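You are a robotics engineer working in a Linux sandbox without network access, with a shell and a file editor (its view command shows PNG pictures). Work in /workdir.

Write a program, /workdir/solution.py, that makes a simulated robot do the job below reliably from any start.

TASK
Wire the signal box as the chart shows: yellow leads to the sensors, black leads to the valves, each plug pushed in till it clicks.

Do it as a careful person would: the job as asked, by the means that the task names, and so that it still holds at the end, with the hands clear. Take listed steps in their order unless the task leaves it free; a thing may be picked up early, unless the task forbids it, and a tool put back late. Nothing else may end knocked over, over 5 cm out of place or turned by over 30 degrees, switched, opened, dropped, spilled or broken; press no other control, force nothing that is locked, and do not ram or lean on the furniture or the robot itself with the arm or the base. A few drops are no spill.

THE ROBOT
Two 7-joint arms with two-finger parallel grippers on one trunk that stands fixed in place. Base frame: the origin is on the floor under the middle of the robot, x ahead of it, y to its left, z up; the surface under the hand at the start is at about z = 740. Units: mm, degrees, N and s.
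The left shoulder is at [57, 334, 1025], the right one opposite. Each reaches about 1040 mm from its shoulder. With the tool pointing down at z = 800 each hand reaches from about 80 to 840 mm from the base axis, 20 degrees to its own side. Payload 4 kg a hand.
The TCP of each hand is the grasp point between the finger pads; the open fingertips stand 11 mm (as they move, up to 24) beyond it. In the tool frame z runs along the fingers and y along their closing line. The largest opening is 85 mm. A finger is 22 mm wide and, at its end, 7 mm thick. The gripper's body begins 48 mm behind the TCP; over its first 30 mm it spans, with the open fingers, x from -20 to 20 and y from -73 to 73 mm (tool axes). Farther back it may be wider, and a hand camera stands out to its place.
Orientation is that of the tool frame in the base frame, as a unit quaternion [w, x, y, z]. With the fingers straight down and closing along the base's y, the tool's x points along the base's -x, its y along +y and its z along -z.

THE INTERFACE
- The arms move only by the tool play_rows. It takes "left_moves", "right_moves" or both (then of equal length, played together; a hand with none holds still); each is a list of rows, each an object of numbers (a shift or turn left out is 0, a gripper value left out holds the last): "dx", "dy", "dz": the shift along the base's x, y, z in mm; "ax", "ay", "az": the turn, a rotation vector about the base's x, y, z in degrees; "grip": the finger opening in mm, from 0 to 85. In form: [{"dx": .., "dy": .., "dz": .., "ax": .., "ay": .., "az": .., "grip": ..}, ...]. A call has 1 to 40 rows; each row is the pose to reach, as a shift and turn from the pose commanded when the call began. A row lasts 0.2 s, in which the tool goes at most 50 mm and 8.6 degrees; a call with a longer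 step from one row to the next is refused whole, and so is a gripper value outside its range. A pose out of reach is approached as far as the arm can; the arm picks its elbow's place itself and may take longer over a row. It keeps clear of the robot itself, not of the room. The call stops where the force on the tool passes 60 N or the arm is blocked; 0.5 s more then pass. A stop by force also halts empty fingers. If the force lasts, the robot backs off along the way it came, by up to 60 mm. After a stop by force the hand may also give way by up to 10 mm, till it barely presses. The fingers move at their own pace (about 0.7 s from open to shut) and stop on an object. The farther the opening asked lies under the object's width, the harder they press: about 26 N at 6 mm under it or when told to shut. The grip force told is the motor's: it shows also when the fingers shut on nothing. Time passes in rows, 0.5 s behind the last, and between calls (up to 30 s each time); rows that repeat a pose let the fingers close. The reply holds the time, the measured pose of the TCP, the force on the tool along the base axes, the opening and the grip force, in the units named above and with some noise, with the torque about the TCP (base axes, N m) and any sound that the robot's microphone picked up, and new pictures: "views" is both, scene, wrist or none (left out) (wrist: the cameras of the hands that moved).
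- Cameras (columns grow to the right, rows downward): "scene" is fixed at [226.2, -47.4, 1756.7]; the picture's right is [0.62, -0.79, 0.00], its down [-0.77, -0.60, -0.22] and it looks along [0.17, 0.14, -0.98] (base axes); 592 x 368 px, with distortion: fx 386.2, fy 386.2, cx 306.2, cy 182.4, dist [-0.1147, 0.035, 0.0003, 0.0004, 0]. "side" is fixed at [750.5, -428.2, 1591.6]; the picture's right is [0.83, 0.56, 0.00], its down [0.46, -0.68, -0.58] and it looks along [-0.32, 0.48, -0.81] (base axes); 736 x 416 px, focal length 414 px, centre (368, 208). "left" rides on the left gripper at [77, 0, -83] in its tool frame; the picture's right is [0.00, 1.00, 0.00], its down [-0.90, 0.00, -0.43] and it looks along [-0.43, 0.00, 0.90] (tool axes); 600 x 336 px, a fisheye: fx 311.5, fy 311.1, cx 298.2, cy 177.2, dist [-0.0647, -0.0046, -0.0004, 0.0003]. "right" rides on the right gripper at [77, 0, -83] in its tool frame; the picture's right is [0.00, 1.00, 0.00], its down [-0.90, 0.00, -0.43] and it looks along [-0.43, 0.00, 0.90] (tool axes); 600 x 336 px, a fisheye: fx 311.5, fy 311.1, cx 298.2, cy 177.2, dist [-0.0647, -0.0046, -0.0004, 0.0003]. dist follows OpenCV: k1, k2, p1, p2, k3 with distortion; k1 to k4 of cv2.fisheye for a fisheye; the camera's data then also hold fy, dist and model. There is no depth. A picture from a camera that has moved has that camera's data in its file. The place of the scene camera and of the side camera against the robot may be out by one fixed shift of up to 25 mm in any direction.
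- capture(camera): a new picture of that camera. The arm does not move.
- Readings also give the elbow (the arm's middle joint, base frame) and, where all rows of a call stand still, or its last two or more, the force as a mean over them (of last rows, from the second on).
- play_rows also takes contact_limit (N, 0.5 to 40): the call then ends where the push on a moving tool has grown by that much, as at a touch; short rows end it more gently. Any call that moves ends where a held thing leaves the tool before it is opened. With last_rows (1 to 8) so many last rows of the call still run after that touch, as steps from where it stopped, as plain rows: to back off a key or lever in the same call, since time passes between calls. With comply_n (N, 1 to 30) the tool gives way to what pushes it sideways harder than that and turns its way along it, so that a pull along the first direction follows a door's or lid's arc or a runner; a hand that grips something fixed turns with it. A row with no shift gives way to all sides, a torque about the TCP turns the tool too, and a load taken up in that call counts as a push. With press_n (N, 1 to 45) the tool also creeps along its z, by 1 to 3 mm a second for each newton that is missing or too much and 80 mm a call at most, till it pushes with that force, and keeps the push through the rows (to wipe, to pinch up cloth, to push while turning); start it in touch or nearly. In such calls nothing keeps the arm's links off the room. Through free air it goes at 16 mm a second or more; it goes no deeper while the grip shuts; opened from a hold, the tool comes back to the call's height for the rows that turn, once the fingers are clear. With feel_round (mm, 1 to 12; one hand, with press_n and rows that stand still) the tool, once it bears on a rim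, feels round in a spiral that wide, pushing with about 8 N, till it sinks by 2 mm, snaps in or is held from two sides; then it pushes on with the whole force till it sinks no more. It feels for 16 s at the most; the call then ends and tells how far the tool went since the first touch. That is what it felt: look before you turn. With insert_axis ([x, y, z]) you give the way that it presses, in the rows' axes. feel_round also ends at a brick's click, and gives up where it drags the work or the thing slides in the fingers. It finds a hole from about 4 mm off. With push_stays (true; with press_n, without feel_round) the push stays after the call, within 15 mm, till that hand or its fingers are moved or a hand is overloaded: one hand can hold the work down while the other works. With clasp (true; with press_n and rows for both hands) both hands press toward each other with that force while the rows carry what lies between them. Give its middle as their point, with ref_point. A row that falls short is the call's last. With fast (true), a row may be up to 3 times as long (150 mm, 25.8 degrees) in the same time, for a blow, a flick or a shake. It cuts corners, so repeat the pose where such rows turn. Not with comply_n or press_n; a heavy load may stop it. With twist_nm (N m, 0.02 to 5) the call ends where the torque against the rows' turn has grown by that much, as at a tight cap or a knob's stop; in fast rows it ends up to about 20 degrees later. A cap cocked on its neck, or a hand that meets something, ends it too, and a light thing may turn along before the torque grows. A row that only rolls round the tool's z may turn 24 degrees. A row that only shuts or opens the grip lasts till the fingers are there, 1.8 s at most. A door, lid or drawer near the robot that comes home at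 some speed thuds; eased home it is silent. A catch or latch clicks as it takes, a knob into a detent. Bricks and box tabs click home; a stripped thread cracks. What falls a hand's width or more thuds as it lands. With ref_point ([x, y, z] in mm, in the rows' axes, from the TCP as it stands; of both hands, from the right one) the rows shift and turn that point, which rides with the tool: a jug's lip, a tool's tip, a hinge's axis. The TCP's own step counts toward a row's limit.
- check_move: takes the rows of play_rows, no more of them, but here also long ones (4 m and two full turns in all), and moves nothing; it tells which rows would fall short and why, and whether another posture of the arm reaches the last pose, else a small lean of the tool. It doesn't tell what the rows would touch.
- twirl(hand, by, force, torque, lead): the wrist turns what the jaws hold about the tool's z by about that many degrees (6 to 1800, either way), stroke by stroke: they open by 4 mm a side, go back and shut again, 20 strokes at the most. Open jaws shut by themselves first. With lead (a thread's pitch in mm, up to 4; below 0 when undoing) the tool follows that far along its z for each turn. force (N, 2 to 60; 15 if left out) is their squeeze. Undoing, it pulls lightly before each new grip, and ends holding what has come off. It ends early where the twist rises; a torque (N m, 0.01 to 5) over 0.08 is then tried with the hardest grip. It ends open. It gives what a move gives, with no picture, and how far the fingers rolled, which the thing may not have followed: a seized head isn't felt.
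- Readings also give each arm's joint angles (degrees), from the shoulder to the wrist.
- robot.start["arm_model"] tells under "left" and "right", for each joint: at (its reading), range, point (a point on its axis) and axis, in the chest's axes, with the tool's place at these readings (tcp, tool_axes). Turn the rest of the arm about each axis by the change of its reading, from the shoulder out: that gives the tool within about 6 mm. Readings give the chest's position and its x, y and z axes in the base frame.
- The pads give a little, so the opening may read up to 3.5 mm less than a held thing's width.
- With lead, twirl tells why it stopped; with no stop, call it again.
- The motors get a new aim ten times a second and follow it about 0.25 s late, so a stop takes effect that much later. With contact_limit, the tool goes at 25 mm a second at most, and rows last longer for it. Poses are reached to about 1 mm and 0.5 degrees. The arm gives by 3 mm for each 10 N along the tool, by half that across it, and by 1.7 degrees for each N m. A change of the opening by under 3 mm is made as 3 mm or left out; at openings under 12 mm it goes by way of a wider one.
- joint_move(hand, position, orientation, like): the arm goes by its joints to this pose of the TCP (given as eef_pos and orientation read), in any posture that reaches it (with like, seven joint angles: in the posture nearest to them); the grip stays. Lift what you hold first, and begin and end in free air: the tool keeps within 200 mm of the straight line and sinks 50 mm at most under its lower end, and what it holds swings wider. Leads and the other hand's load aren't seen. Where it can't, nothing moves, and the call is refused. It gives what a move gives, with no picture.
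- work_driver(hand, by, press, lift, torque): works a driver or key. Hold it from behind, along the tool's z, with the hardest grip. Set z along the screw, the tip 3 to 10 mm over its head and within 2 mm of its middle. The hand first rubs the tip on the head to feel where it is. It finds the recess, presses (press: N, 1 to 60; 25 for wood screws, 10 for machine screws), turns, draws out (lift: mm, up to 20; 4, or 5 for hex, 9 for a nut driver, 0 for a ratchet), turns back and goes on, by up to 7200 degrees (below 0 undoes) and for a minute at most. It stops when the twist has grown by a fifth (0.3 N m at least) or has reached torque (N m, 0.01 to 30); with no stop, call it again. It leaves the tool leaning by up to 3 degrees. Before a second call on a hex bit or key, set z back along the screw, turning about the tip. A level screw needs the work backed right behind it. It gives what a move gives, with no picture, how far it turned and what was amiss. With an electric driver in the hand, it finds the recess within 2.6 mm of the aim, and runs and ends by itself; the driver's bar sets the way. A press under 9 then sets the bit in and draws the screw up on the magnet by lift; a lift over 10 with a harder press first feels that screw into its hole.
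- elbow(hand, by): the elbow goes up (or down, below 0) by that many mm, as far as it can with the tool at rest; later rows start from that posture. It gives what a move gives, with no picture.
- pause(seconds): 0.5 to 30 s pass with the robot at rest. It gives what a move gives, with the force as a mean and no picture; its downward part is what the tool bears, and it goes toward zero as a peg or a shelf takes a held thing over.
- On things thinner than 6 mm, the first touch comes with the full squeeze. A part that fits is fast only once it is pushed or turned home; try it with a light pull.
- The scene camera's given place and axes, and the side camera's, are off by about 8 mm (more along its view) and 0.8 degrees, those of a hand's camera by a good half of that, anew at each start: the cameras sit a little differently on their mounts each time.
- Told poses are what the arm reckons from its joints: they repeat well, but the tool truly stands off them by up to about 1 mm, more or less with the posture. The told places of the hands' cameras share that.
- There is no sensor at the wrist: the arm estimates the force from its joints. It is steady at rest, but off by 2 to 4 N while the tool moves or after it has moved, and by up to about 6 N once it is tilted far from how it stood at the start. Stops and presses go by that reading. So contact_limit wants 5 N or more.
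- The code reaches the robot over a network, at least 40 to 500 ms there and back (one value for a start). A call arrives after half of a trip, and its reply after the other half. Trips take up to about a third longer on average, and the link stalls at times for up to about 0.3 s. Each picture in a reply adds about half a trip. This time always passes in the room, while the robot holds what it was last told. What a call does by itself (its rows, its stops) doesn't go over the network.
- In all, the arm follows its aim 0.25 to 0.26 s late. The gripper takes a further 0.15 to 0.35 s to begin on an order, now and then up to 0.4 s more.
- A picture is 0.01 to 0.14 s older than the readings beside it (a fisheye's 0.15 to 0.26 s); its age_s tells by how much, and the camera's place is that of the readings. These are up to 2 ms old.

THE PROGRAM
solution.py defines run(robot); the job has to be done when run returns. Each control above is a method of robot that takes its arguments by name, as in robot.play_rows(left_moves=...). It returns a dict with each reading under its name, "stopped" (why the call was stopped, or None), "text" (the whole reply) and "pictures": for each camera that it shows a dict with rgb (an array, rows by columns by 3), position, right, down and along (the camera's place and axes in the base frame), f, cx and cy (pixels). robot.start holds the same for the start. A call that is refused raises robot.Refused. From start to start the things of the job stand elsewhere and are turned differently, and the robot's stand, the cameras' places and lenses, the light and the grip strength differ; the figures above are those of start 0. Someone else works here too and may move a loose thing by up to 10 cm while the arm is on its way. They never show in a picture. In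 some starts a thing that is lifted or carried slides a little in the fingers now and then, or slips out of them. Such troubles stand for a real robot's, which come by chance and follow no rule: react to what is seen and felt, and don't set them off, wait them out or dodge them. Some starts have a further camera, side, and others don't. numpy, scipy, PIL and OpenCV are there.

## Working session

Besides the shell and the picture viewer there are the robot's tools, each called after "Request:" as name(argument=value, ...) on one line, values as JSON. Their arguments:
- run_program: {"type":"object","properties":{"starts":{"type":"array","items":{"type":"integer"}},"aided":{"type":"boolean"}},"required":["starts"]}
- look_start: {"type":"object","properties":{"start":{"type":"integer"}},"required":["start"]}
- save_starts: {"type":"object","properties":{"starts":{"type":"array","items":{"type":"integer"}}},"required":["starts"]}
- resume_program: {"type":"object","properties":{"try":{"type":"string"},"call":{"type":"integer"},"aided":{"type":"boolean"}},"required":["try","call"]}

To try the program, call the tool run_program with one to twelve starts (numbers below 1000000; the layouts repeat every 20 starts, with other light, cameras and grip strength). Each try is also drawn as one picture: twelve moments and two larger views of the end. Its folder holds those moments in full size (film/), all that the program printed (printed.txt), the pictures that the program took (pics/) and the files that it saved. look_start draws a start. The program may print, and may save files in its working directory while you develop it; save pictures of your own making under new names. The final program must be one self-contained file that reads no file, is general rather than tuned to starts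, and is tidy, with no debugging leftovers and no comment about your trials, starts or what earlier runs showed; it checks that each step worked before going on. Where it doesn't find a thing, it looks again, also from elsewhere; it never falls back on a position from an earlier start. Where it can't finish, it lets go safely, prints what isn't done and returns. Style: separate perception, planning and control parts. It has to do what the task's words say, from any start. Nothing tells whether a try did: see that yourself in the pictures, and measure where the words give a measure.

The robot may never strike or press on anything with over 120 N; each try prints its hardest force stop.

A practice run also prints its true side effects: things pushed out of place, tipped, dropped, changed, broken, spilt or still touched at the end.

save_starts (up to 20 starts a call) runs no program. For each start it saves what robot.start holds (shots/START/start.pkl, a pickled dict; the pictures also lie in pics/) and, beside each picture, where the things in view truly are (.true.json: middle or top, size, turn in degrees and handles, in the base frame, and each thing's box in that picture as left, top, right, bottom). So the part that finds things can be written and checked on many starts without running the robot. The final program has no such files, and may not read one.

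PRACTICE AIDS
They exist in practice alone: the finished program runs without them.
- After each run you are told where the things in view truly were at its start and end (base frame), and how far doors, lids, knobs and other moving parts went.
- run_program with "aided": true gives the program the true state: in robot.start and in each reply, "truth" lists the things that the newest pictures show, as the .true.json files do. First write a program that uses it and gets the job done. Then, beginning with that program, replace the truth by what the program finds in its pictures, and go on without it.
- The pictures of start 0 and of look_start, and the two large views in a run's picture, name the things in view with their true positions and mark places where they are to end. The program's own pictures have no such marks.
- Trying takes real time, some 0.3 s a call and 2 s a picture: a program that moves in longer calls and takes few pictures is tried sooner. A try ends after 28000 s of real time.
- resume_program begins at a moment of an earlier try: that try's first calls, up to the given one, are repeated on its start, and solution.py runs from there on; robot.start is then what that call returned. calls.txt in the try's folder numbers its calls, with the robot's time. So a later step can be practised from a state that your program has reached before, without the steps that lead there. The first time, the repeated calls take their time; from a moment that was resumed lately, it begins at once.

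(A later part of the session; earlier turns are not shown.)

View /workdir/tmp/a.png

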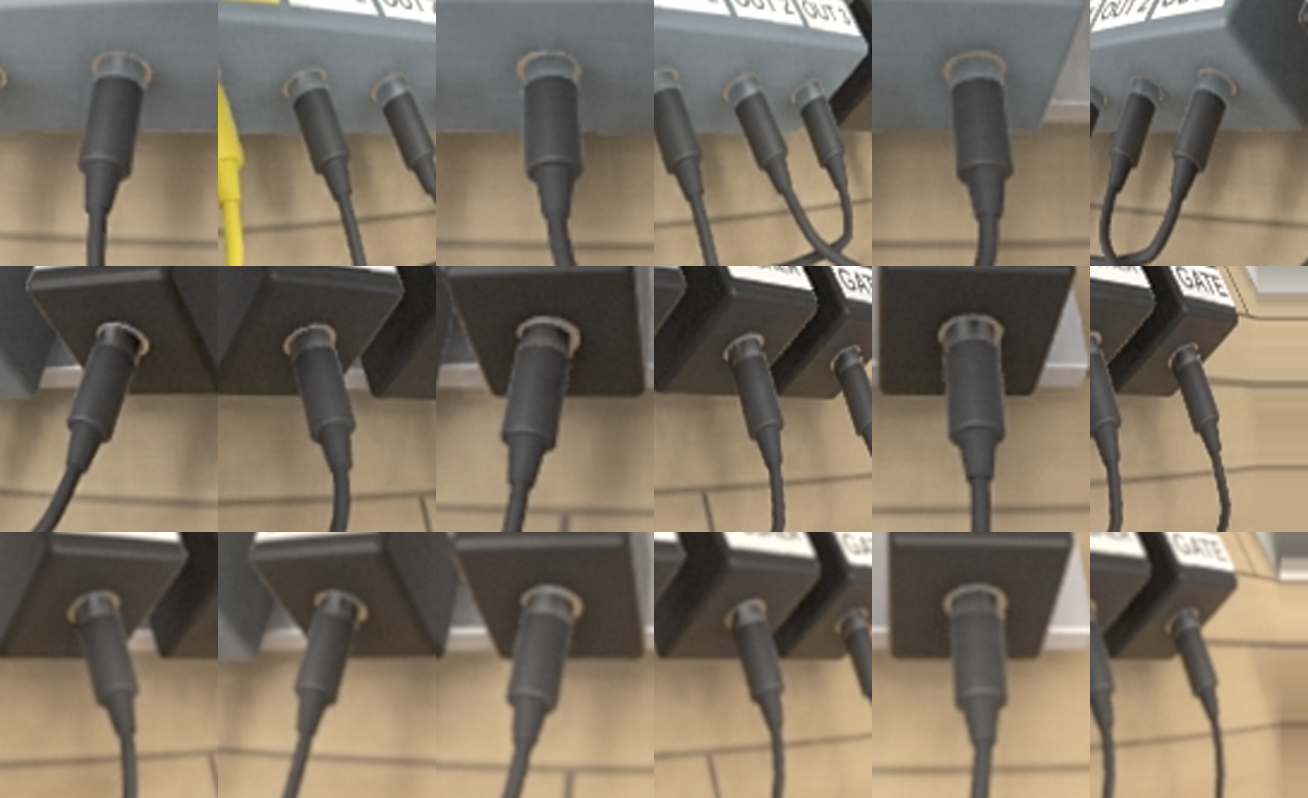

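```bash
cd /workdir && sh build.sh && wc -l src/*.py solution.py && cat src/a_base.py src/b_view.py
```

```text
   213 src/a_base.py
   211 src/b_view.py
    89 src/c_chart.py
   331 src/d_leads.py
   321 src/e_plan.py
   455 src/f_ctrl.py
    36 src/z_dev.py
  1656 solution.py
  3312 total
"""Wires the signal box as its chart shows.

The hand cameras find the rail of sensors, box and valves, are calibrated on
its sockets, and read the chart. Then, plug by plug: survey the bench, trace
which plugs share a lead, pick one up, and push it in till it clicks.

Lengths are in mm, angles in degrees, forces in N. The file has four parts:
the models of the things, perception, planning and control.
"""
import itertools
from collections import Counter
from dataclasses import dataclass, replace
from functools import cached_property, lru_cache

import cv2
import numpy as np
from scipy import ndimage, optimize, special
from scipy.spatial.transform import Rotation

# =============================================================================
# Models: the rail, the plugs and the gripper
# =============================================================================

HANDS = ("left", "right")
COLOURS = ("yellow", "black")
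UP = np.array([0.0, 0.0, 1.0])

# Places of the sockets along the rail, to the left of the box's middle one.
SOCKETS = np.array([330, 280, 230, 180, 120, 80, 40, 0, -40, -80, -120, -190, -250, -310.0])
DEVICES = {"yellow": (0, 1, 2, 3), "black": (11, 12, 13)}
PORTS = {"yellow": (4, 5, 6, 7), "black": (8, 9, 10)}
BENCH_Z = 740.0
SOCKET_HEIGHT = 42.0        # over the bench
RAIL_TOP = 24.5             # over the sockets

# A plug is measured along its axis from the middle of its barrel.
BARREL_RADIUS = 6.5
BARREL_END = 11.3
COLLAR_END = 17.5
PIN_END = 26.5
BOOT_END = -21.5
PLUG_SHAPE = ((BOOT_END, -11.4, -BARREL_END, COLLAR_END, 17.6, PIN_END), (3.0, 4.5, 6.5, 6.2, 1.8, 1.8))
CABLE_RADIUS = 2.2
CABLE_LENGTH = 415.0

FINGER_HALF_WIDTH = 11.0
WIDE_OPEN = 85.0


def unit(vector):
    return vector / np.linalg.norm(vector, axis=-1, keepdims=True)


def distances(first, second):
    """From each of the first points to each of the second, seen from above."""
    return np.linalg.norm(first[:, None, :2] - second[None, :, :2], axis=-1)


def wrap(angle):
    return (angle + 180.0) % 360.0 - 180.0


def frame(yaw=0.0, pitch=0.0, roll=0.0):
    """Axes (ahead, left, up) as columns; a positive pitch raises the first."""
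    (cy, cp, cr), (sy, sp, sr) = np.cos(np.radians([yaw, pitch, roll])), np.sin(np.radians([yaw, pitch, roll]))
    return np.array([[cy * cp, -sy * cr - cy * sp * sr, sy * sr - cy * sp * cr],
                     [sy * cp, cy * cr - sy * sp * sr, -cy * sr - sy * sp * cr],
                     [sp, cp * sr, cp * cr]])


def bearing(vector):
    return np.degrees(np.arctan2(vector[1], vector[0]))


def tool_frame(yaw=0.0, pitch=0.0, roll=0.0):
    """Axes of a tool that points down, its camera behind it; pitch swings it ahead."""
    return frame(yaw, pitch, roll) * [-1.0, 1.0, -1.0]


def fingertip(opening):
    """How far the fingertips stand beyond the TCP."""
    return 24.3 - 13.3 * (opening / 85.0) ** 2.6


@lru_cache(None)
def finger_hulls(opening):
    """Corners of convex hulls round the fingers and their links, in tool axes."""
    tip, half = fingertip(opening), opening / 2
    pad = ((half, tip), (half + 7.5, tip), (half, tip - 38), (half + 15, tip - 20), (half + 15, tip - 38))
    links = ((half + 1, tip - 37), (half + 13, tip - 37), (half + 32, tip - 46),
             (half + 34, tip - 58), (12, -75), (42, -75))
    return [np.array([(x, side * y, z) for x in (-reach, reach) for y, z in outline])
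            for side in (1, -1) for reach, outline in ((FINGER_HALF_WIDTH, pad), (19, links))]


@lru_cache(None)
def finger_undersides(opening):
    """Points 1.5 mm apart on what the fingers and their links show from their tips, in tool axes."""
    x, y = np.mgrid[-18.75:19:1.5, 0.75:34:1.5].reshape(2, -1)
    pad = (abs(x) < FINGER_HALF_WIDTH) & (y < 15)
    back = np.where(pad, np.interp(y, (7.5, 15), (0, 20)), np.interp(y, (13, 32), (37, 46)))
    return np.vstack([np.c_[x, side * (opening / 2 + y), fingertip(opening) - back] for side in (1, -1)])


@dataclass
class Rail:
    """The row of sockets. Its own axes: ahead (into them), left, up from the middle one."""
    origin: np.ndarray
    yaw: float

    @cached_property
    def axes(self):
        return frame(self.yaw)

    @property
    def bench(self):
        return self.origin[2] - SOCKET_HEIGHT

    def point(self, ahead, left, up=0.0):
        return self.origin + np.stack(np.broadcast_arrays(ahead, left, up), -1) @ self.axes.T

    def local(self, points):
        return (points - self.origin) @ self.axes

    def socket(self, index):
        return self.point(0.0, SOCKETS[index])

    def seated(self, index):
        """The plug as it sits in that socket."""
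        return Plug(self.point(-COLLAR_END, SOCKETS[index]), self.yaw, socket=index)


@dataclass(eq=False)
class Plug:
    centre: np.ndarray
    yaw: float
    score: float = 1.0
    socket: int = None

    @cached_property
    def axes(self):
        return frame(self.yaw)

    def point(self, ahead, left=0.0, up=0.0):
        return self.centre + np.stack(np.broadcast_arrays(ahead, left, up), -1) @ self.axes.T

    @cached_property
    def balls(self):
        """Its shape, as rows of x, y, z and radius."""
        stations = np.arange(BOOT_END, PIN_END)
        return np.c_[self.point(stations), np.interp(stations, *PLUG_SHAPE)]


@dataclass
class Pose:
    """A hand's TCP and its tool axes (as columns)."""
    tcp: np.ndarray
    tool: np.ndarray

    def shifted(self, by):
        return Pose(self.tcp + by, self.tool)

    def place(self, points):
        """Where these points in tool axes are in the room."""
        return self.tcp + points @ self.tool.T


@dataclass
class Hold:
    """How a plug sits in a hand: its centre in tool axes, and the tool's pitch against it."""
    centre: np.ndarray
    pitch: float

    def pose(self, plug, roll=0.0):
        """The hand's pose that brings the held plug there, rolled about the plug's axis."""
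        tool = frame(plug.yaw, roll=roll) @ tool_frame(pitch=self.pitch)
        return Pose(plug.centre - tool @ self.centre, tool)


@dataclass(eq=False)
class Lead:
    """Two plugs, and where their cable lies on the bench from the first to the second."""
    colour: str
    plugs: tuple
    cable: np.ndarray
    doubt: float = 0.0

    def cable_from(self, plug):
        return self.cable if plug is self.plugs[0] else self.cable[::-1]

    @property
    def sockets(self):
        return [plug.socket for plug in self.plugs if plug.socket is not None]

    def balls(self, but=None):
        """Its shape as in Plug.balls, but for one plug and the cable next to it. It hangs down from the sockets."""
        cable = self.cable if but is None else self.cable_from(but)[10:]
        drop = np.zeros(len(cable))
        for plug in self.plugs:
            if plug.socket is not None:
                away = distances(cable, plug.centre[None])[:, 0]
                drop = np.maximum(drop, np.interp(away, (60, 200), (SOCKET_HEIGHT - 2 * CABLE_RADIUS, 0)))
        return np.vstack([np.c_[cable + drop[:, None] * UP, np.full(len(cable), CABLE_RADIUS)],
                          *(plug.balls for plug in self.plugs if plug is not but)])


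@dataclass(frozen=True)
class Wire:
    """One row of the chart."""
    colour: str
    sockets: tuple


# =============================================================================
# Perception
# =============================================================================

class View:
    """A picture of a hand camera, with the hand's pose when it was taken.

    mount holds the camera's turn against its told axes (a rotation vector)
    and its place from the TCP, in those axes; rail is where that arm finds it.
    """

    def __init__(self, picture, pose, opening, mount, rail=None):
        self.rgb = picture["rgb"].astype(np.float32)
        self.focal = np.array([picture["f"], picture.get("fy", picture["f"])])
        self.middle = np.array([picture["cx"], picture["cy"]])
        self.lens = np.asarray(picture["dist"], float)
        self.told_axes = np.array([picture[key] for key in ("right", "down", "along")], float)
        self.pose, self.opening = pose, opening
        self.place(mount, rail)

    def place(self, mount, rail):
        self.rail = rail
        self.axes = Rotation.from_rotvec(mount[:3]).as_matrix() @ self.told_axes
        self.position = self.pose.tcp + mount[3:] @ self.told_axes

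    def project(self, points):
        seen = (points - self.position) @ self.axes.T
        across = np.hypot(seen[..., 0], seen[..., 1]) + 1e-9
        angle = np.minimum(np.arctan2(across, seen[..., 2]), 1.5)
        radius = angle * np.polyval([*self.lens[::-1], 1.0], angle ** 2)
        return seen[..., :2] * (radius / across)[..., None] * self.focal + self.middle

    def shadow(self, point, height):
        """The points at that height which these hide."""
        return point + (point - self.position) * (height - point[..., 2:]) / (point[..., 2:] - self.position[2])

    def sample(self, layer, points):
        """Values of a layer of this picture at points in the room (two or more axes of them)."""
        pixels = self.project(points).astype(np.float32)
        values = cv2.remap(layer, pixels.reshape(-1, pixels.shape[-2], 2), None, cv2.INTER_LINEAR)
        return values.reshape(pixels.shape[:-1] + layer.shape[2:])

    def beside(self, balls):
        """1 where the picture does not show these balls (rows of x, y, z and radius) or their blurred edges."""
        mask = np.ones(self.rgb.shape[:2], np.float32)
        radii = (balls[:, 3] + 1.2) * self.focal[0] / np.linalg.norm(balls[:, :3] - self.position, axis=1)
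        for pixel, radius in zip(16 * self.project(balls[:, :3]), 16 * radii):
            cv2.circle(mask, pixel.astype(int).tolist(), int(radius), 0, -1, shift=4)
        return mask

    @cached_property
    def clear(self):
        """1 where the picture shows the room, 0 on the fingers and round the rim."""
        rows, columns = np.indices(self.rgb.shape[:2])
        inside = np.hypot(columns - self.middle[0], rows - self.middle[1]) < 0.92 * self.focal[0]
        inside[:2] = inside[-2:] = inside[:, :2] = inside[:, -2:] = False
        mask = inside.astype(np.uint8)
        for hull in finger_hulls(round(self.opening)):
            pixels = self.project(self.pose.place(hull)).round().astype(np.int32)
            cv2.fillConvexPoly(mask, cv2.convexHull(pixels), 0)
        return cv2.erode(mask, np.ones((3, 3), np.uint8)).astype(np.float32)

    @cached_property
    def sharp(self):
        """Like clear, but fading out toward the fingers and the picture's blurred rim."""
        rows, columns = np.indices(self.rgb.shape[:2])
        radius = np.hypot(columns - self.middle[0], rows - self.middle[1]) / self.focal[0]
        margin = cv2.distanceTransform(self.clear.astype(np.uint8), cv2.DIST_L2, 3)
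        return (np.clip(margin / 12, 0, 1) ** 2 * np.exp(-(radius / 0.6) ** 4)).astype(np.float32)

    @cached_property
    def balanced(self):
        """The picture with the bench's own colour scaled to 1."""
        bench = self.rail.point(*np.meshgrid(np.arange(-300, -10, 5.0), np.arange(-400, 400, 5.0)), -SOCKET_HEIGHT)
        seen = self.sample(self.clear, bench) > 0.99
        weight = np.linalg.norm(bench[seen] - self.position, axis=1) ** -3
        colours = self.sample(self.rgb, bench)[seen]
        order = colours.argsort(0)
        middle = (weight[order].cumsum(0) < weight.sum() / 2).sum(0)
        return self.rgb / colours[order[middle, range(3)], range(3)]

    @cached_property
    def shades(self):
        """How far each pixel looks like a yellow lead, a black lead or bare metal: 0 not, 1 surely."""
        red, green, blue = np.moveaxis(self.balanced, -1, 0)
        yellow = ((green - blue) - 0.8 * (red - green)) / (red + green + 0.1)
        height = self.position[2] - self.rail.bench
        size = int(14 * self.focal[0] / height) * 2 + 1
        ground = cv2.morphologyEx(cv2.blur(red, (3, 3)), cv2.MORPH_CLOSE, np.ones((size, size), np.uint8))
        dark = 1 - red / np.clip(ground, 0.55, 1.05)
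        # Shadows and seams keep the bench's hue, but so do cables that are seen from far.
        grey = cv2.blur(blue - red, (3, 3)) / (cv2.blur(blue + red, (3, 3)) + 0.02)
        grey = np.interp(grey, (0.03, 0.11), (np.interp(height, (215, 270), (0.4, 1)), 1)).astype(np.float32)
        return {"yellow": (yellow - 0.03) / 0.3, "black": (dark - 0.25) / 0.43 * grey,
                "metal": np.minimum((blue - red - 0.15) / 0.3, 1) * np.clip((blue - 0.55) / 0.35, 0, 1)}

    @cached_property
    def tints(self):
        return {name: np.clip(shade, 0, 1) for name, shade in self.shades.items()}


def locate_rail(views):
    """Finds the rail roughly by the pattern of its top; gives it and the match (up to 1)."""
    def features(image):
        red, green, blue = np.log(np.moveaxis(image, -1, 0) + 12)
        return np.dstack([(red + green + blue) / 3, 2 * (green - blue), 2 * (red - green)])

    cell, deepest, leftmost = 2.0, 66.0, 356.0
    ahead, left = np.meshgrid(np.arange(deepest, 0, -cell), np.arange(leftmost, -336, -cell), indexing="ij")
    pattern = np.zeros(ahead.shape + (3,), np.float32)
    pattern[(abs(left) < 141) & (ahead < 64)] = (90, 100, 112)
    for index, place in enumerate(SOCKETS):
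        off = abs(left - place)
        if index in DEVICES["yellow"]:
            pattern[(off < 20) & (ahead < 32)] = (190, 165, 40)
        if index in DEVICES["black"]:
            pattern[(off < 20) & (ahead < 30)] = (30, 30, 30)
        label = (170, 150, 45) if index in PORTS["yellow"] else (180, 178, 172)
        pattern[(off < 18.5) & (ahead > 7) & (ahead < 24)] = label
    known = (pattern[..., 0] > 0).astype(np.float32)

    height = BENCH_Z + SOCKET_HEIGHT
    x, y = np.meshgrid(np.arange(950, 400, -cell), np.arange(640, -640, -cell), indexing="ij")
    best, match = None, -1.0
    for yaw in np.arange(-15, 15.1, 1.5):
        plane = np.dstack([x, y, np.full_like(x, height + RAIL_TOP)]) @ frame(yaw).T
        nearest = np.argmin([abs(plane[..., 1] - view.position[1]) for view in views], 0)
        top = np.choose(nearest[..., None], [view.sample(view.rgb, plane) for view in views])
        scores = cv2.matchTemplate(features(top), features(pattern), cv2.TM_CCOEFF_NORMED, mask=known)
        scores[~(abs(scores) <= 1)] = -1
        at = np.unravel_index(scores.argmax(), scores.shape)
        if scores[at] > match:
            best = Rail(frame(yaw) @ [x[at] - deepest, y[at] - leftmost, height], yaw)
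            match = scores[at]
    return best, match


def find_socket(view, index, search):
    """Where an empty socket is seen on the rail's face, within search of its place, or None."""
    cell, radii = 0.5, (-1.0, 3.0, 4.0, 7.5, 10.2)      # hole, steel rim, brass ring, housing
    span = np.arange(-10.5, 10.51, cell)
    distance = np.hypot(*np.meshgrid(span, span))
    zones = [np.clip((distance - inner) / cell + 0.5, 0, 1) * np.clip((outer - distance) / cell + 0.5, 0, 1)
             for inner, outer in zip(radii, radii[1:])]
    margin = len(span) // 2

    def mean(image, zone):
        return cv2.filter2D(image, -1, zone / zone.sum())[margin:-margin, margin:-margin]

    steps = np.arange(-10.5 - search, 10.51 + search, cell)
    left, up = np.meshgrid(steps, steps)
    face = np.sqrt(view.sample(view.rgb, view.rail.point(0.0, SOCKETS[index] + left, up)))
    whole = sum(zones)
    overall = mean(face, whole)
    means = [mean(face, zone) for zone in zones]
    variance = mean((face ** 2).sum(-1), whole) - (overall ** 2).sum(-1)
    explained = sum(zone.sum() * ((m - overall) ** 2).sum(-1) for zone, m in zip(zones, means))
    fit = explained / whole.sum() / (variance + 0.02) * (means[2].sum(-1) > means[0].sum(-1) + 1)
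    row, column = np.unravel_index(fit.argmax(), fit.shape)
    if fit[row, column] < 0.55 or not (0 < row < len(fit) - 1 and 0 < column < len(fit) - 1):
        return None

    def summit(at, before, peak, after):
        return (at + 0.5 * (before - after) / (before - 2 * peak + after - 1e-9)) * cell - search

    return view.rail.point(0.0, SOCKETS[index] + summit(column, *fit[row, column - 1:column + 2]),
                           summit(row, *fit[row - 1:row + 2, column]))


def sockets_in_sight(view):
    places = view.rail.point(0.0, SOCKETS)
    rays = (places - view.position) @ view.rail.axes
    distance = np.linalg.norm(rays, axis=1)
    unhidden = view.sample(view.clear, places[None])[0] > 0.99
    return np.flatnonzero(unhidden & (distance < 330) & (rays[:, 0] > 0.4 * distance))


def calibrate(views, rail, mount):
    """Fits a camera's mount and the rail's place to the sockets seen in its views.

    Gives the rail, the mount and the number of sightings that agree with them.
    """
    def apply(values):
        fitted = Rail(values[:3], values[3])
        for view in views:
            view.place(values[4:], fitted)
        return fitted

    def errors(values):
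        fitted = apply(values)
        misses = [view.project(fitted.point(0.0, SOCKETS[indices])) - pixels
                  for view, indices, pixels in sightings]
        doubt = (values[4:] - mount) / np.repeat([0.03, 15.0], 3)
        return np.concatenate([miss.ravel() for miss in misses] + [doubt])

    values = np.array([*rail.origin, rail.yaw, *mount])
    for search in (14, 5, 2):
        apply(values)
        sightings = []
        for view in views:
            found = {index: find_socket(view, index, search) for index in sockets_in_sight(view)}
            found = {index: place for index, place in found.items() if place is not None}
            if found:
                sightings.append((view, list(found), view.project(np.array(list(found.values())))))
        if len(sightings) < 3:
            return rail, mount, 0
        values = optimize.least_squares(errors, values, loss="soft_l1", f_scale=0.7, x_scale="jac").x
    misses = np.linalg.norm(errors(values)[:-6].reshape(-1, 2), axis=1)
    return apply(values), values[4:], int((misses < 1.2).sum())
```

```bash
cd /workdir && cat src/d_leads.py
```

```text
class BenchMap:
    """A part of the bench from above, a cell to the mm, as some views show it past the seated plugs."""
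    STRIDE = 8      # cells between those whose pixels are worked out in full

    def __init__(self, views, seated, about=None, radius=None):
        self.views, self.rail = views, views[0].rail
        self.seated = np.vstack([np.empty((0, 4)), *(self.rail.seated(socket).balls for socket in seated)])
        self.corner, self.shape = np.array([0.0, 520.0]), (420, 1040)
        if about is not None:
            self.corner, self.shape = self.rail.local(about)[:2].round() + radius, (2 * radius, 2 * radius)

    def cell(self, points):
        return self.corner - self.rail.local(points)[..., :2]

    def point(self, cells, height, rail=None):
        return (rail or self.rail).point(*np.moveaxis(self.corner - cells, -1, 0), height - SOCKET_HEIGHT)

    def read(self, layer, points, outside=0.0):
        return ndimage.map_coordinates(layer, np.moveaxis(self.cell(points), -1, 0), order=1, cval=outside)

    def lookup(self, view, height):
        """For each cell at that height: its pixel, how finely it is seen, and whether bench lies behind it."""
        rows, columns = self.shape
        cells = np.mgrid[:rows + self.STRIDE:self.STRIDE, :columns + self.STRIDE:self.STRIDE]
        plane = self.point(np.moveaxis(cells, 0, -1), height, view.rail)
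        rays = view.position - plane
        behind = view.rail.local(view.shadow(plane, view.rail.bench))[..., 0]
        coarse = np.dstack([view.project(plane), 200 * rays[..., 2] / (rays ** 2).sum(-1), behind])
        fine = cv2.warpAffine(coarse.astype(np.float32), self.STRIDE * np.eye(2, 3), (columns, rows))
        return fine[..., :2].copy(), fine[..., 2], fine[..., 3] < -2

    def blend(self, tint, height, favourite=None):
        """That tint at that height, each cell from the views that see it best; NaN where none does."""
        total, weights = 0.0, np.float32(1e-12)
        for view in self.views:
            pixels, fineness, on_bench = self.lookup(view, height)
            weight = cv2.remap(view.sharp * view.beside(self.seated), pixels, None, cv2.INTER_LINEAR) * fineness ** 8
            weight *= 1e3 if view is favourite else 1
            total = total + weight * on_bench * cv2.remap(view.tints[tint], pixels, None, cv2.INTER_LINEAR)
            weights = weights + weight
        return np.where(weights > 1e-6, total / weights, np.float32(np.nan))


class Clutter:
    """How high the things on a bench map stand, but for one plug and its cable.

    A place in the air counts as taken if it has a lead's colour in every view that can see it,
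    and a place on the bench also if no view shows it.
    """
    LOW = 15.0

    def __init__(self, bench, plug, cable):
        self.bench = bench
        own = np.vstack([plug.balls, np.c_[cable, np.full(len(cable), CABLE_RADIUS + 0.4)]])
        layers = [np.dstack([np.maximum(view.tints[colour], view.tints["metal"]) for colour in COLOURS]
                            + [view.clear * view.beside(own)]) for view in bench.views]
        shown = sum(cv2.remap(view.clear, bench.lookup(view, 0.0)[0], None, cv2.INTER_LINEAR) for view in bench.views)
        self.maps = np.array([CABLE_RADIUS * (shown < 0.5)] * 2, np.float32)
        for height in np.arange(CABLE_RADIUS, SOCKET_HEIGHT + 3, 3.0):
            least, witnesses = np.ones(bench.shape + (2,), np.float32), 0
            for view, layer in zip(bench.views, layers):
                pixels, _, on_bench = bench.lookup(view, height)
                seen = cv2.remap(layer, pixels, None, cv2.INTER_LINEAR)
                usable = on_bench & (seen[..., 2] > 0.5)
                least[usable] = np.minimum(least, seen[..., :2])[usable]
                witnesses = witnesses + usable
            self.maps[:1 + (height < self.LOW), (least.max(-1) > 0.6) & (witnesses > (height > CABLE_RADIUS))] = height
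        for cell, radius in zip(bench.cell(bench.seated[:, :3]).round().astype(int), bench.seated[:, 3]):
            for layer in self.maps:
                cv2.circle(layer, cell[::-1].tolist(), round(radius + 1), SOCKET_HEIGHT + radius + 6, -1)

    def heights(self, points, hanging=True):
        """Over the bench at these points, with or without the cables that hang in the air."""
        return self.bench.read(self.maps[0 if hanging else 1], points, outside=CABLE_RADIUS)

    def cover(self, place, ahead, aside, hanging=True):
        """How much of a box round a place is taken, as lengths of cable across it."""
        cells = place.point(*np.mgrid[ahead[0]:ahead[1]:2.0, -aside:aside + 1:2.0].reshape(2, -1))
        return (self.heights(cells, hanging) > 1).sum() / (2.2 * aside)


@lru_cache(None)
def plug_patterns(yaw):
    """Weights that answer to a plug of that heading on a bench map: on its colour, and on metal."""
    rows, columns = np.mgrid[-34:35, -34:35]
    ahead, left, _ = np.moveaxis(np.dstack([-rows, -columns, 0 * rows]) @ frame(yaw), -1, 0)

    def zone(rear, front, inner, outer):
        inside = (np.clip(np.minimum(ahead - rear, front - ahead) + 0.5, 0, 1)
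                  * np.clip(np.minimum(abs(left) - inner, outer - abs(left)) + 0.5, 0, 1))
        return (inside / inside.sum()).astype(np.float32)

    return np.array([0.3 * zone(-10, 10, -1, 3) + 0.6 * zone(-10, 10, 3, 6) + 0.35 * zone(-22, -12, -1, 2.5)
                     + 0.1 * zone(-33, -22, -1, 2) - 0.4 * zone(-11, 14, 8.5, 12) - 0.25 * zone(-28, -15, 6, 9)
                     - 0.25 * zone(14, 20, -1, 6) - 0.35 * zone(20, 30, -1, 6),
                     0.5 * zone(13, 19, -1, 4) - 0.5 * zone(5, 25, 11, 15)])


def find_plugs(bench, colour):
    """The plugs of that colour that lie on a bench map, the plainest first."""
    layers = np.nan_to_num([bench.blend(tint, BARREL_RADIUS) for tint in (colour, "metal")])
    blobs = cv2.blur(layers[0], (9, 9)) - 0.6 * cv2.blur(layers[0], (35, 35))
    cells = np.argwhere(blobs > max(0.25, np.partition(blobs.ravel(), -5000)[-5000]))
    yaws = np.arange(-180, 180, 6)
    patterns = np.array([plug_patterns(yaw) for yaw in yaws])
    margin = patterns.shape[-1] // 2
    windows = np.lib.stride_tricks.sliding_window_view(np.pad(layers, ((0, 0),) + ((margin, margin),) * 2),
                                                       patterns.shape[1:])[0]
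    answers = np.vstack([np.tensordot(windows[tuple(part.T)], patterns, ((1, 2, 3),) * 2)
                         for part in np.array_split(cells, 10)])
    scores, plugs, spine = answers.max(1), [], np.arange(-15, 16, 3)
    for index in np.argsort(-scores)[:(scores > 0.75).sum()]:
        plug = Plug(bench.point(cells[index], BARREL_RADIUS), yaws[answers[index].argmax()] + bench.rail.yaw,
                    score=scores[index])
        if all(distances(plug.point(spine), other.point(spine)).min() > 8 for other in plugs):
            plugs.append(plug)
    return plugs


def trace_cable(tint, start, heading, tails):
    """Follows a cable from a cell of a map for its whole length.

    tails holds (cell, heading into the plug, length of cable) for the plugs that it may end in.
    Gives for each the cost of the best smooth path to it, and that path.
    """
    step, kept = 5.0, 2000
    miss = np.where(np.isnan(tint), 0.4, 1 - np.clip(cv2.GaussianBlur(np.nan_to_num(tint), (0, 0), 1.1) / 0.6, 0, 1))
    turns = np.radians([-28, -18, -10, -4, 0, 4, 10, 18, 28])
    bend = 1.2 * np.abs(turns) + 3 * turns ** 2
    places, angles, costs = np.array([start]), np.array([heading]), np.zeros(1)
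    history, ends = [], [(np.inf, 0, 0)] * len(tails)
    for count in range(1, int((max(length for _, _, length in tails) + 50) / step)):
        parents = np.repeat(np.arange(len(costs)), len(turns))
        angles = (angles[:, None] + turns).ravel()
        stride = step * np.c_[np.cos(angles), np.sin(angles)]
        places = places[parents] + stride
        costs = (costs[:, None] + bend).ravel()
        for probe in (places, places - stride / 2):
            costs += 0.5 * ndimage.map_coordinates(miss, probe.T, order=1, cval=1.0)
        order = np.argsort(costs)[:4 * kept]
        state = (places[order] / 1.5).round() @ [1e6, 1e3] + (np.degrees(angles[order]) % 360 / 8).round()
        order = order[np.sort(np.unique(state, return_index=True)[1])[:kept]]
        places, angles, costs = places[order], angles[order], costs[order]
        history.append((places, parents[order]))
        for index, (cell, into, length) in enumerate(tails):
            slack = abs(count * step - length)
            if slack <= 50:
                total = (costs + 0.3 * np.linalg.norm(places - cell, axis=1) + 4 * (1 - np.cos(angles - into))
                         + 0.2 * max(slack - 6, 0))
                ends[index] = min(ends[index], (total.min(), count, total.argmin()))
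    results = []
    for cost, count, node in ends:
        path = []
        for places, parents in reversed(history[:count]):
            path.append(places[node])
            node = parents[node]
        results.append((cost, np.array([start] + path[::-1])))
    return results


def possible_leads(bench, colour, plugs):
    """The lead that each two of these plugs would make, by their indices; a doubt near 8 means that it is seen."""
    def heading(start, end):
        return np.arctan2(*(bench.cell(end) - bench.cell(start))[::-1])

    leads, common = {}, bench.blend(colour, CABLE_RADIUS)
    for first, plug in enumerate(plugs):
        tint, boot, centre, length = common, plug.point(BOOT_END), plug.centre, CABLE_LENGTH
        if plug.socket is not None:
            # Its cable starts in the air, so one camera alone has to say where that is seen.
            view = min(bench.views, key=lambda view: np.linalg.norm(view.position - plug.point(-170)))
            tint = bench.blend(colour, CABLE_RADIUS, favourite=view)
            boot, centre = (view.shadow(point, view.rail.bench + CABLE_RADIUS) for point in (boot, centre))
            length += (boot - plug.point(BOOT_END)) @ plug.axes[:, 0] - 6
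        others = {index: other for index, other in enumerate(plugs) if other is not plug and other.socket is None}
        if not others:
            continue
        tails = [(bench.cell(other.point(BOOT_END)), heading(other.point(BOOT_END), other.centre), length)
                 for other in others.values()]
        for second, (cost, path) in zip(others, trace_cable(tint, bench.cell(boot), heading(centre, boot), tails)):
            key = min(first, second), max(first, second)
            if cost > 22:       # the cable was lost; most likely it runs straight back from both plugs
                back = BOOT_END - np.arange(0, CABLE_LENGTH / 2, 5)
                path = bench.cell(np.vstack([plug.point(back), plugs[second].point(back[::-1])]))
            if key not in leads or cost < leads[key].doubt:
                leads[key] = Lead(colour, (plug, plugs[second]), bench.point(path, CABLE_RADIUS), cost)
    return leads


def surprise(lead, earlier):
    """How unlike any of the earlier leads this one lies; with none, how unlike a fresh one (0 to 14)."""
    if not earlier:
        first, second = lead.plugs
        return min(abs(np.linalg.norm(first.centre - second.centre) - 50) / 10 + abs(wrap(first.yaw - second.yaw)) / 20, 4)
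    moved = np.array([[np.linalg.norm((new.centre - old.centre)[:2]) for new, old in zip(lead.plugs, plugs)]
                      for other in earlier for plugs in (other.plugs, other.plugs[::-1])])
    return (3 * np.minimum(moved / 10, 1) + 4 * np.minimum(moved / 80, 1)).sum(1).min()


def find_leads(bench, colour, anchors, loose, earlier):
    """The leads that hang on these seated plugs, and that many more with both plugs loose, as far as seen."""
    plugs = anchors + find_plugs(bench, colour)[:len(anchors) + 2 * loose + 2]
    leads = possible_leads(bench, colour, plugs)
    costs = {key: min(lead.doubt, 25) + surprise(lead, earlier) + sum(20 * max(1.25 - plug.score, 0)
                                                                       for plug in lead.plugs if plug.socket is None)
             for key, lead in leads.items()}

    @lru_cache(None)
    def cheapest(done, taken):
        if done == len(anchors) + loose:
            return 0.0, ()
        best, keys = cheapest(done + 1, taken)
        best += 42.0
        for key, cost in costs.items():
            if (key[0] == done if done < len(anchors) else key[0] >= len(anchors)) and not taken & set(key):
                rest, others = cheapest(done + 1, taken | set(key))
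                if cost + rest < best:
                    best, keys = cost + rest, (key,) + others
        return best, keys

    return [leads[key] for key in cheapest(0, frozenset())[1]]


def plug_edges(plug, view):
    """Points on the edge of a plug's coloured part as that camera sees it, and the way out at each."""
    along = plug.axes[:, 0]
    sight = unit(plug.centre - view.position)
    across = unit(np.cross(along, sight))
    near = np.cross(along, across)
    edges = []      # along, across, toward the camera; then the way out: along, across
    for side in (1, -1):
        edges += [(s, side * np.interp(s, *PLUG_SHAPE), 0, 0, side) for s in (*np.linspace(-9, 9, 7), -15, -17, -19)]
        edges += [(BARREL_END, side * t, np.sqrt(40 - t * t), 1, 0) for t in (0.7, 2.1, 3.5)]
        edges += [(-BARREL_END, side * 5.4, -3.0 * np.sign(sight @ along), -0.8, side * 0.6)]
    edges = np.array(edges)
    out = edges[:, 3:] @ np.array([along, across])
    return plug.centre + edges[:, :3] @ np.array([along, across, near]), unit(out - np.outer(out @ sight, sight))


def edge_contrast(views, colour, plug):
    """How well the views show a plug's outline at that place (up to 1)."""
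    contrasts = []
    for view in views:
        points, out = plug_edges(plug, view)
        contrasts.append(np.subtract(*view.sample(view.tints[colour], np.array([points - 1.2 * out, points + 1.2 * out]))))
    return np.mean(contrasts)


def settle_plug(views, colour, plug):
    """Moves a plug that lies on the bench onto the nearest edges in close views, taken one after the other.

    Gives it as it lay in the last view, scored by its edge contrast, and how far it rolled from view to view.
    """
    roll = 0.0
    for search in (3.0, 2.0, 1.2):
        steps = np.arange(-search, search + 0.01, 0.1)[:, None]
        slopes, offsets, weights = [], [], []
        for age, view in enumerate(reversed(views)):
            then = replace(plug, centre=plug.point(0.0, -age * roll))
            points, out = plug_edges(then, view)
            drop = np.subtract(*(view.sample(view.shades[colour], points + (steps + gap)[..., None] * out)
                                 for gap in (-0.6, 0.6)))
            drop *= np.exp(-(steps / search) ** 2 / 4)
            crest = np.maximum(drop - 0.7 * drop.max(0), 0) + 1e-9
            offsets.append((crest * steps).sum(0) / crest.sum(0))
            weights.append(np.clip(drop.max(0) / 0.4, 0, 1) ** 2)
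            way, lever = out @ plug.axes, np.radians((points - then.centre) @ plug.axes[:, 0])
            slopes.append(np.c_[way, lever * way[:, 1], -age * way[:, 1], np.ones(len(way))])
        slopes, offsets, weights = np.vstack(slopes), np.hstack(offsets), np.hstack(weights)
        # The unknowns: the shift along the plug's axes, its turn, its roll, and how much the edges are blurred out.
        usual = np.array([0, 0, views[0].rail.bench + BARREL_RADIUS - plug.centre[2], 0, -roll, 0])
        stiffness = 0.7 / np.array([10, 10, 0.6, 20, 0.3, 0.5])
        change = optimize.least_squares(lambda x: np.r_[weights * (slopes @ x - offsets), stiffness * (x - usual)],
                                        np.zeros(6), loss="cauchy", f_scale=0.4).x
        plug = Plug(plug.point(*change[:3]), plug.yaw + change[3])
        roll += change[4]
    score = np.mean([edge_contrast([view], colour, replace(plug, centre=plug.point(0.0, -age * roll)))
                     for age, view in enumerate(reversed(views))])
    return replace(plug, score=score), abs(roll)


def fit_plug(views, colour, guess):
    """The best that settle_plug makes of some places round a guess."""
    starts = [Plug(guess.point(ahead), guess.yaw + turn) for ahead in (0, -4, 4) for turn in (0, -12, 12, -24, 24)]
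    return max((settle_plug(views, colour, start) for start in starts), key=lambda fit: fit[0].score - 0.05 * fit[1])


def find_again(bench, colour, plug):
    """A plug as close views show it, or None if it does not lie still and plain near where it was seen."""
    def change(found):
        return np.linalg.norm((found.centre - plug.centre)[:2]) + 0.25 * abs(wrap(found.yaw - plug.yaw))

    near = [found for found in find_plugs(bench, colour) if change(found) < 22]
    if not near:
        return None
    found, roll = fit_plug(bench.views, colour, min(near, key=lambda found: change(found) - 20 * found.score))
    return found if found.score > 0.45 and roll < 0.8 else None


def follow_cable(bench, colour, cable, plug):
    """The first stretch of a cable, a point to the mm, moved to where close views now show it.

    Also gives for each point a doubt (0 to 1) whether the cable is there, and without another one beside it.
    """
    stations = np.arange(0, 200.0)
    lengths = np.r_[0, np.linalg.norm(np.diff(cable, axis=0), axis=1).cumsum()]
    path = np.transpose([np.interp(stations, lengths, values) for values in cable.T])
    path += np.outer(1 - stations / 200, plug.point(BOOT_END) - path[0]) * [1, 1, 0]
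    path[:, 2] = bench.rail.bench + np.interp(stations, (0, 45), (BARREL_RADIUS, CABLE_RADIUS))
    sideways = np.cross(UP, unit(ndimage.gaussian_filter1d(np.gradient(path, axis=0), 4, axis=0)))
    shifts = np.arange(-4, 4.1, 0.25)
    tint = np.nan_to_num(bench.blend(colour, CABLE_RADIUS + 1))
    seen = ndimage.gaussian_filter(bench.read(tint, path[:, None] + shifts[:, None] * sideways[:, None]), (5, 5))
    best = ndimage.gaussian_filter1d(shifts[(seen - 0.006 * shifts ** 2).argmax(1)], 3)
    path += best[:, None] * sideways
    across, widths = path[:, None] + np.arange(-5.5, 6)[:, None] * sideways[:, None], np.full(len(path), np.inf)
    for view in bench.views:
        width = np.minimum(view.sample(view.tints[colour], across) / 0.7, 1).sum(1)
        widths = np.minimum(widths, np.where(view.sample(view.clear, across).min(1) > 0.5, width, np.inf))
    return path, np.interp(widths, (1.3, 3.3, 6, 8.5), (1, 0, 0, 1))


def seating(views, colour, socket):
    """How far the plug in a socket stands out from home, or None if there is none."""
    def distance(view):
        return np.linalg.norm(view.position - view.rail.socket(socket))

    nearest, gaps = sorted(views, key=distance)[:2], np.arange(-2, 10.1, 0.5)
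    contrasts = [np.mean([edge_contrast([view], colour, Plug(view.rail.seated(socket).point(-gap), view.rail.yaw))
                          for view in nearest]) for gap in gaps]
    return gaps[np.argmax(contrasts)] if max(contrasts) > 0.3 else None
```

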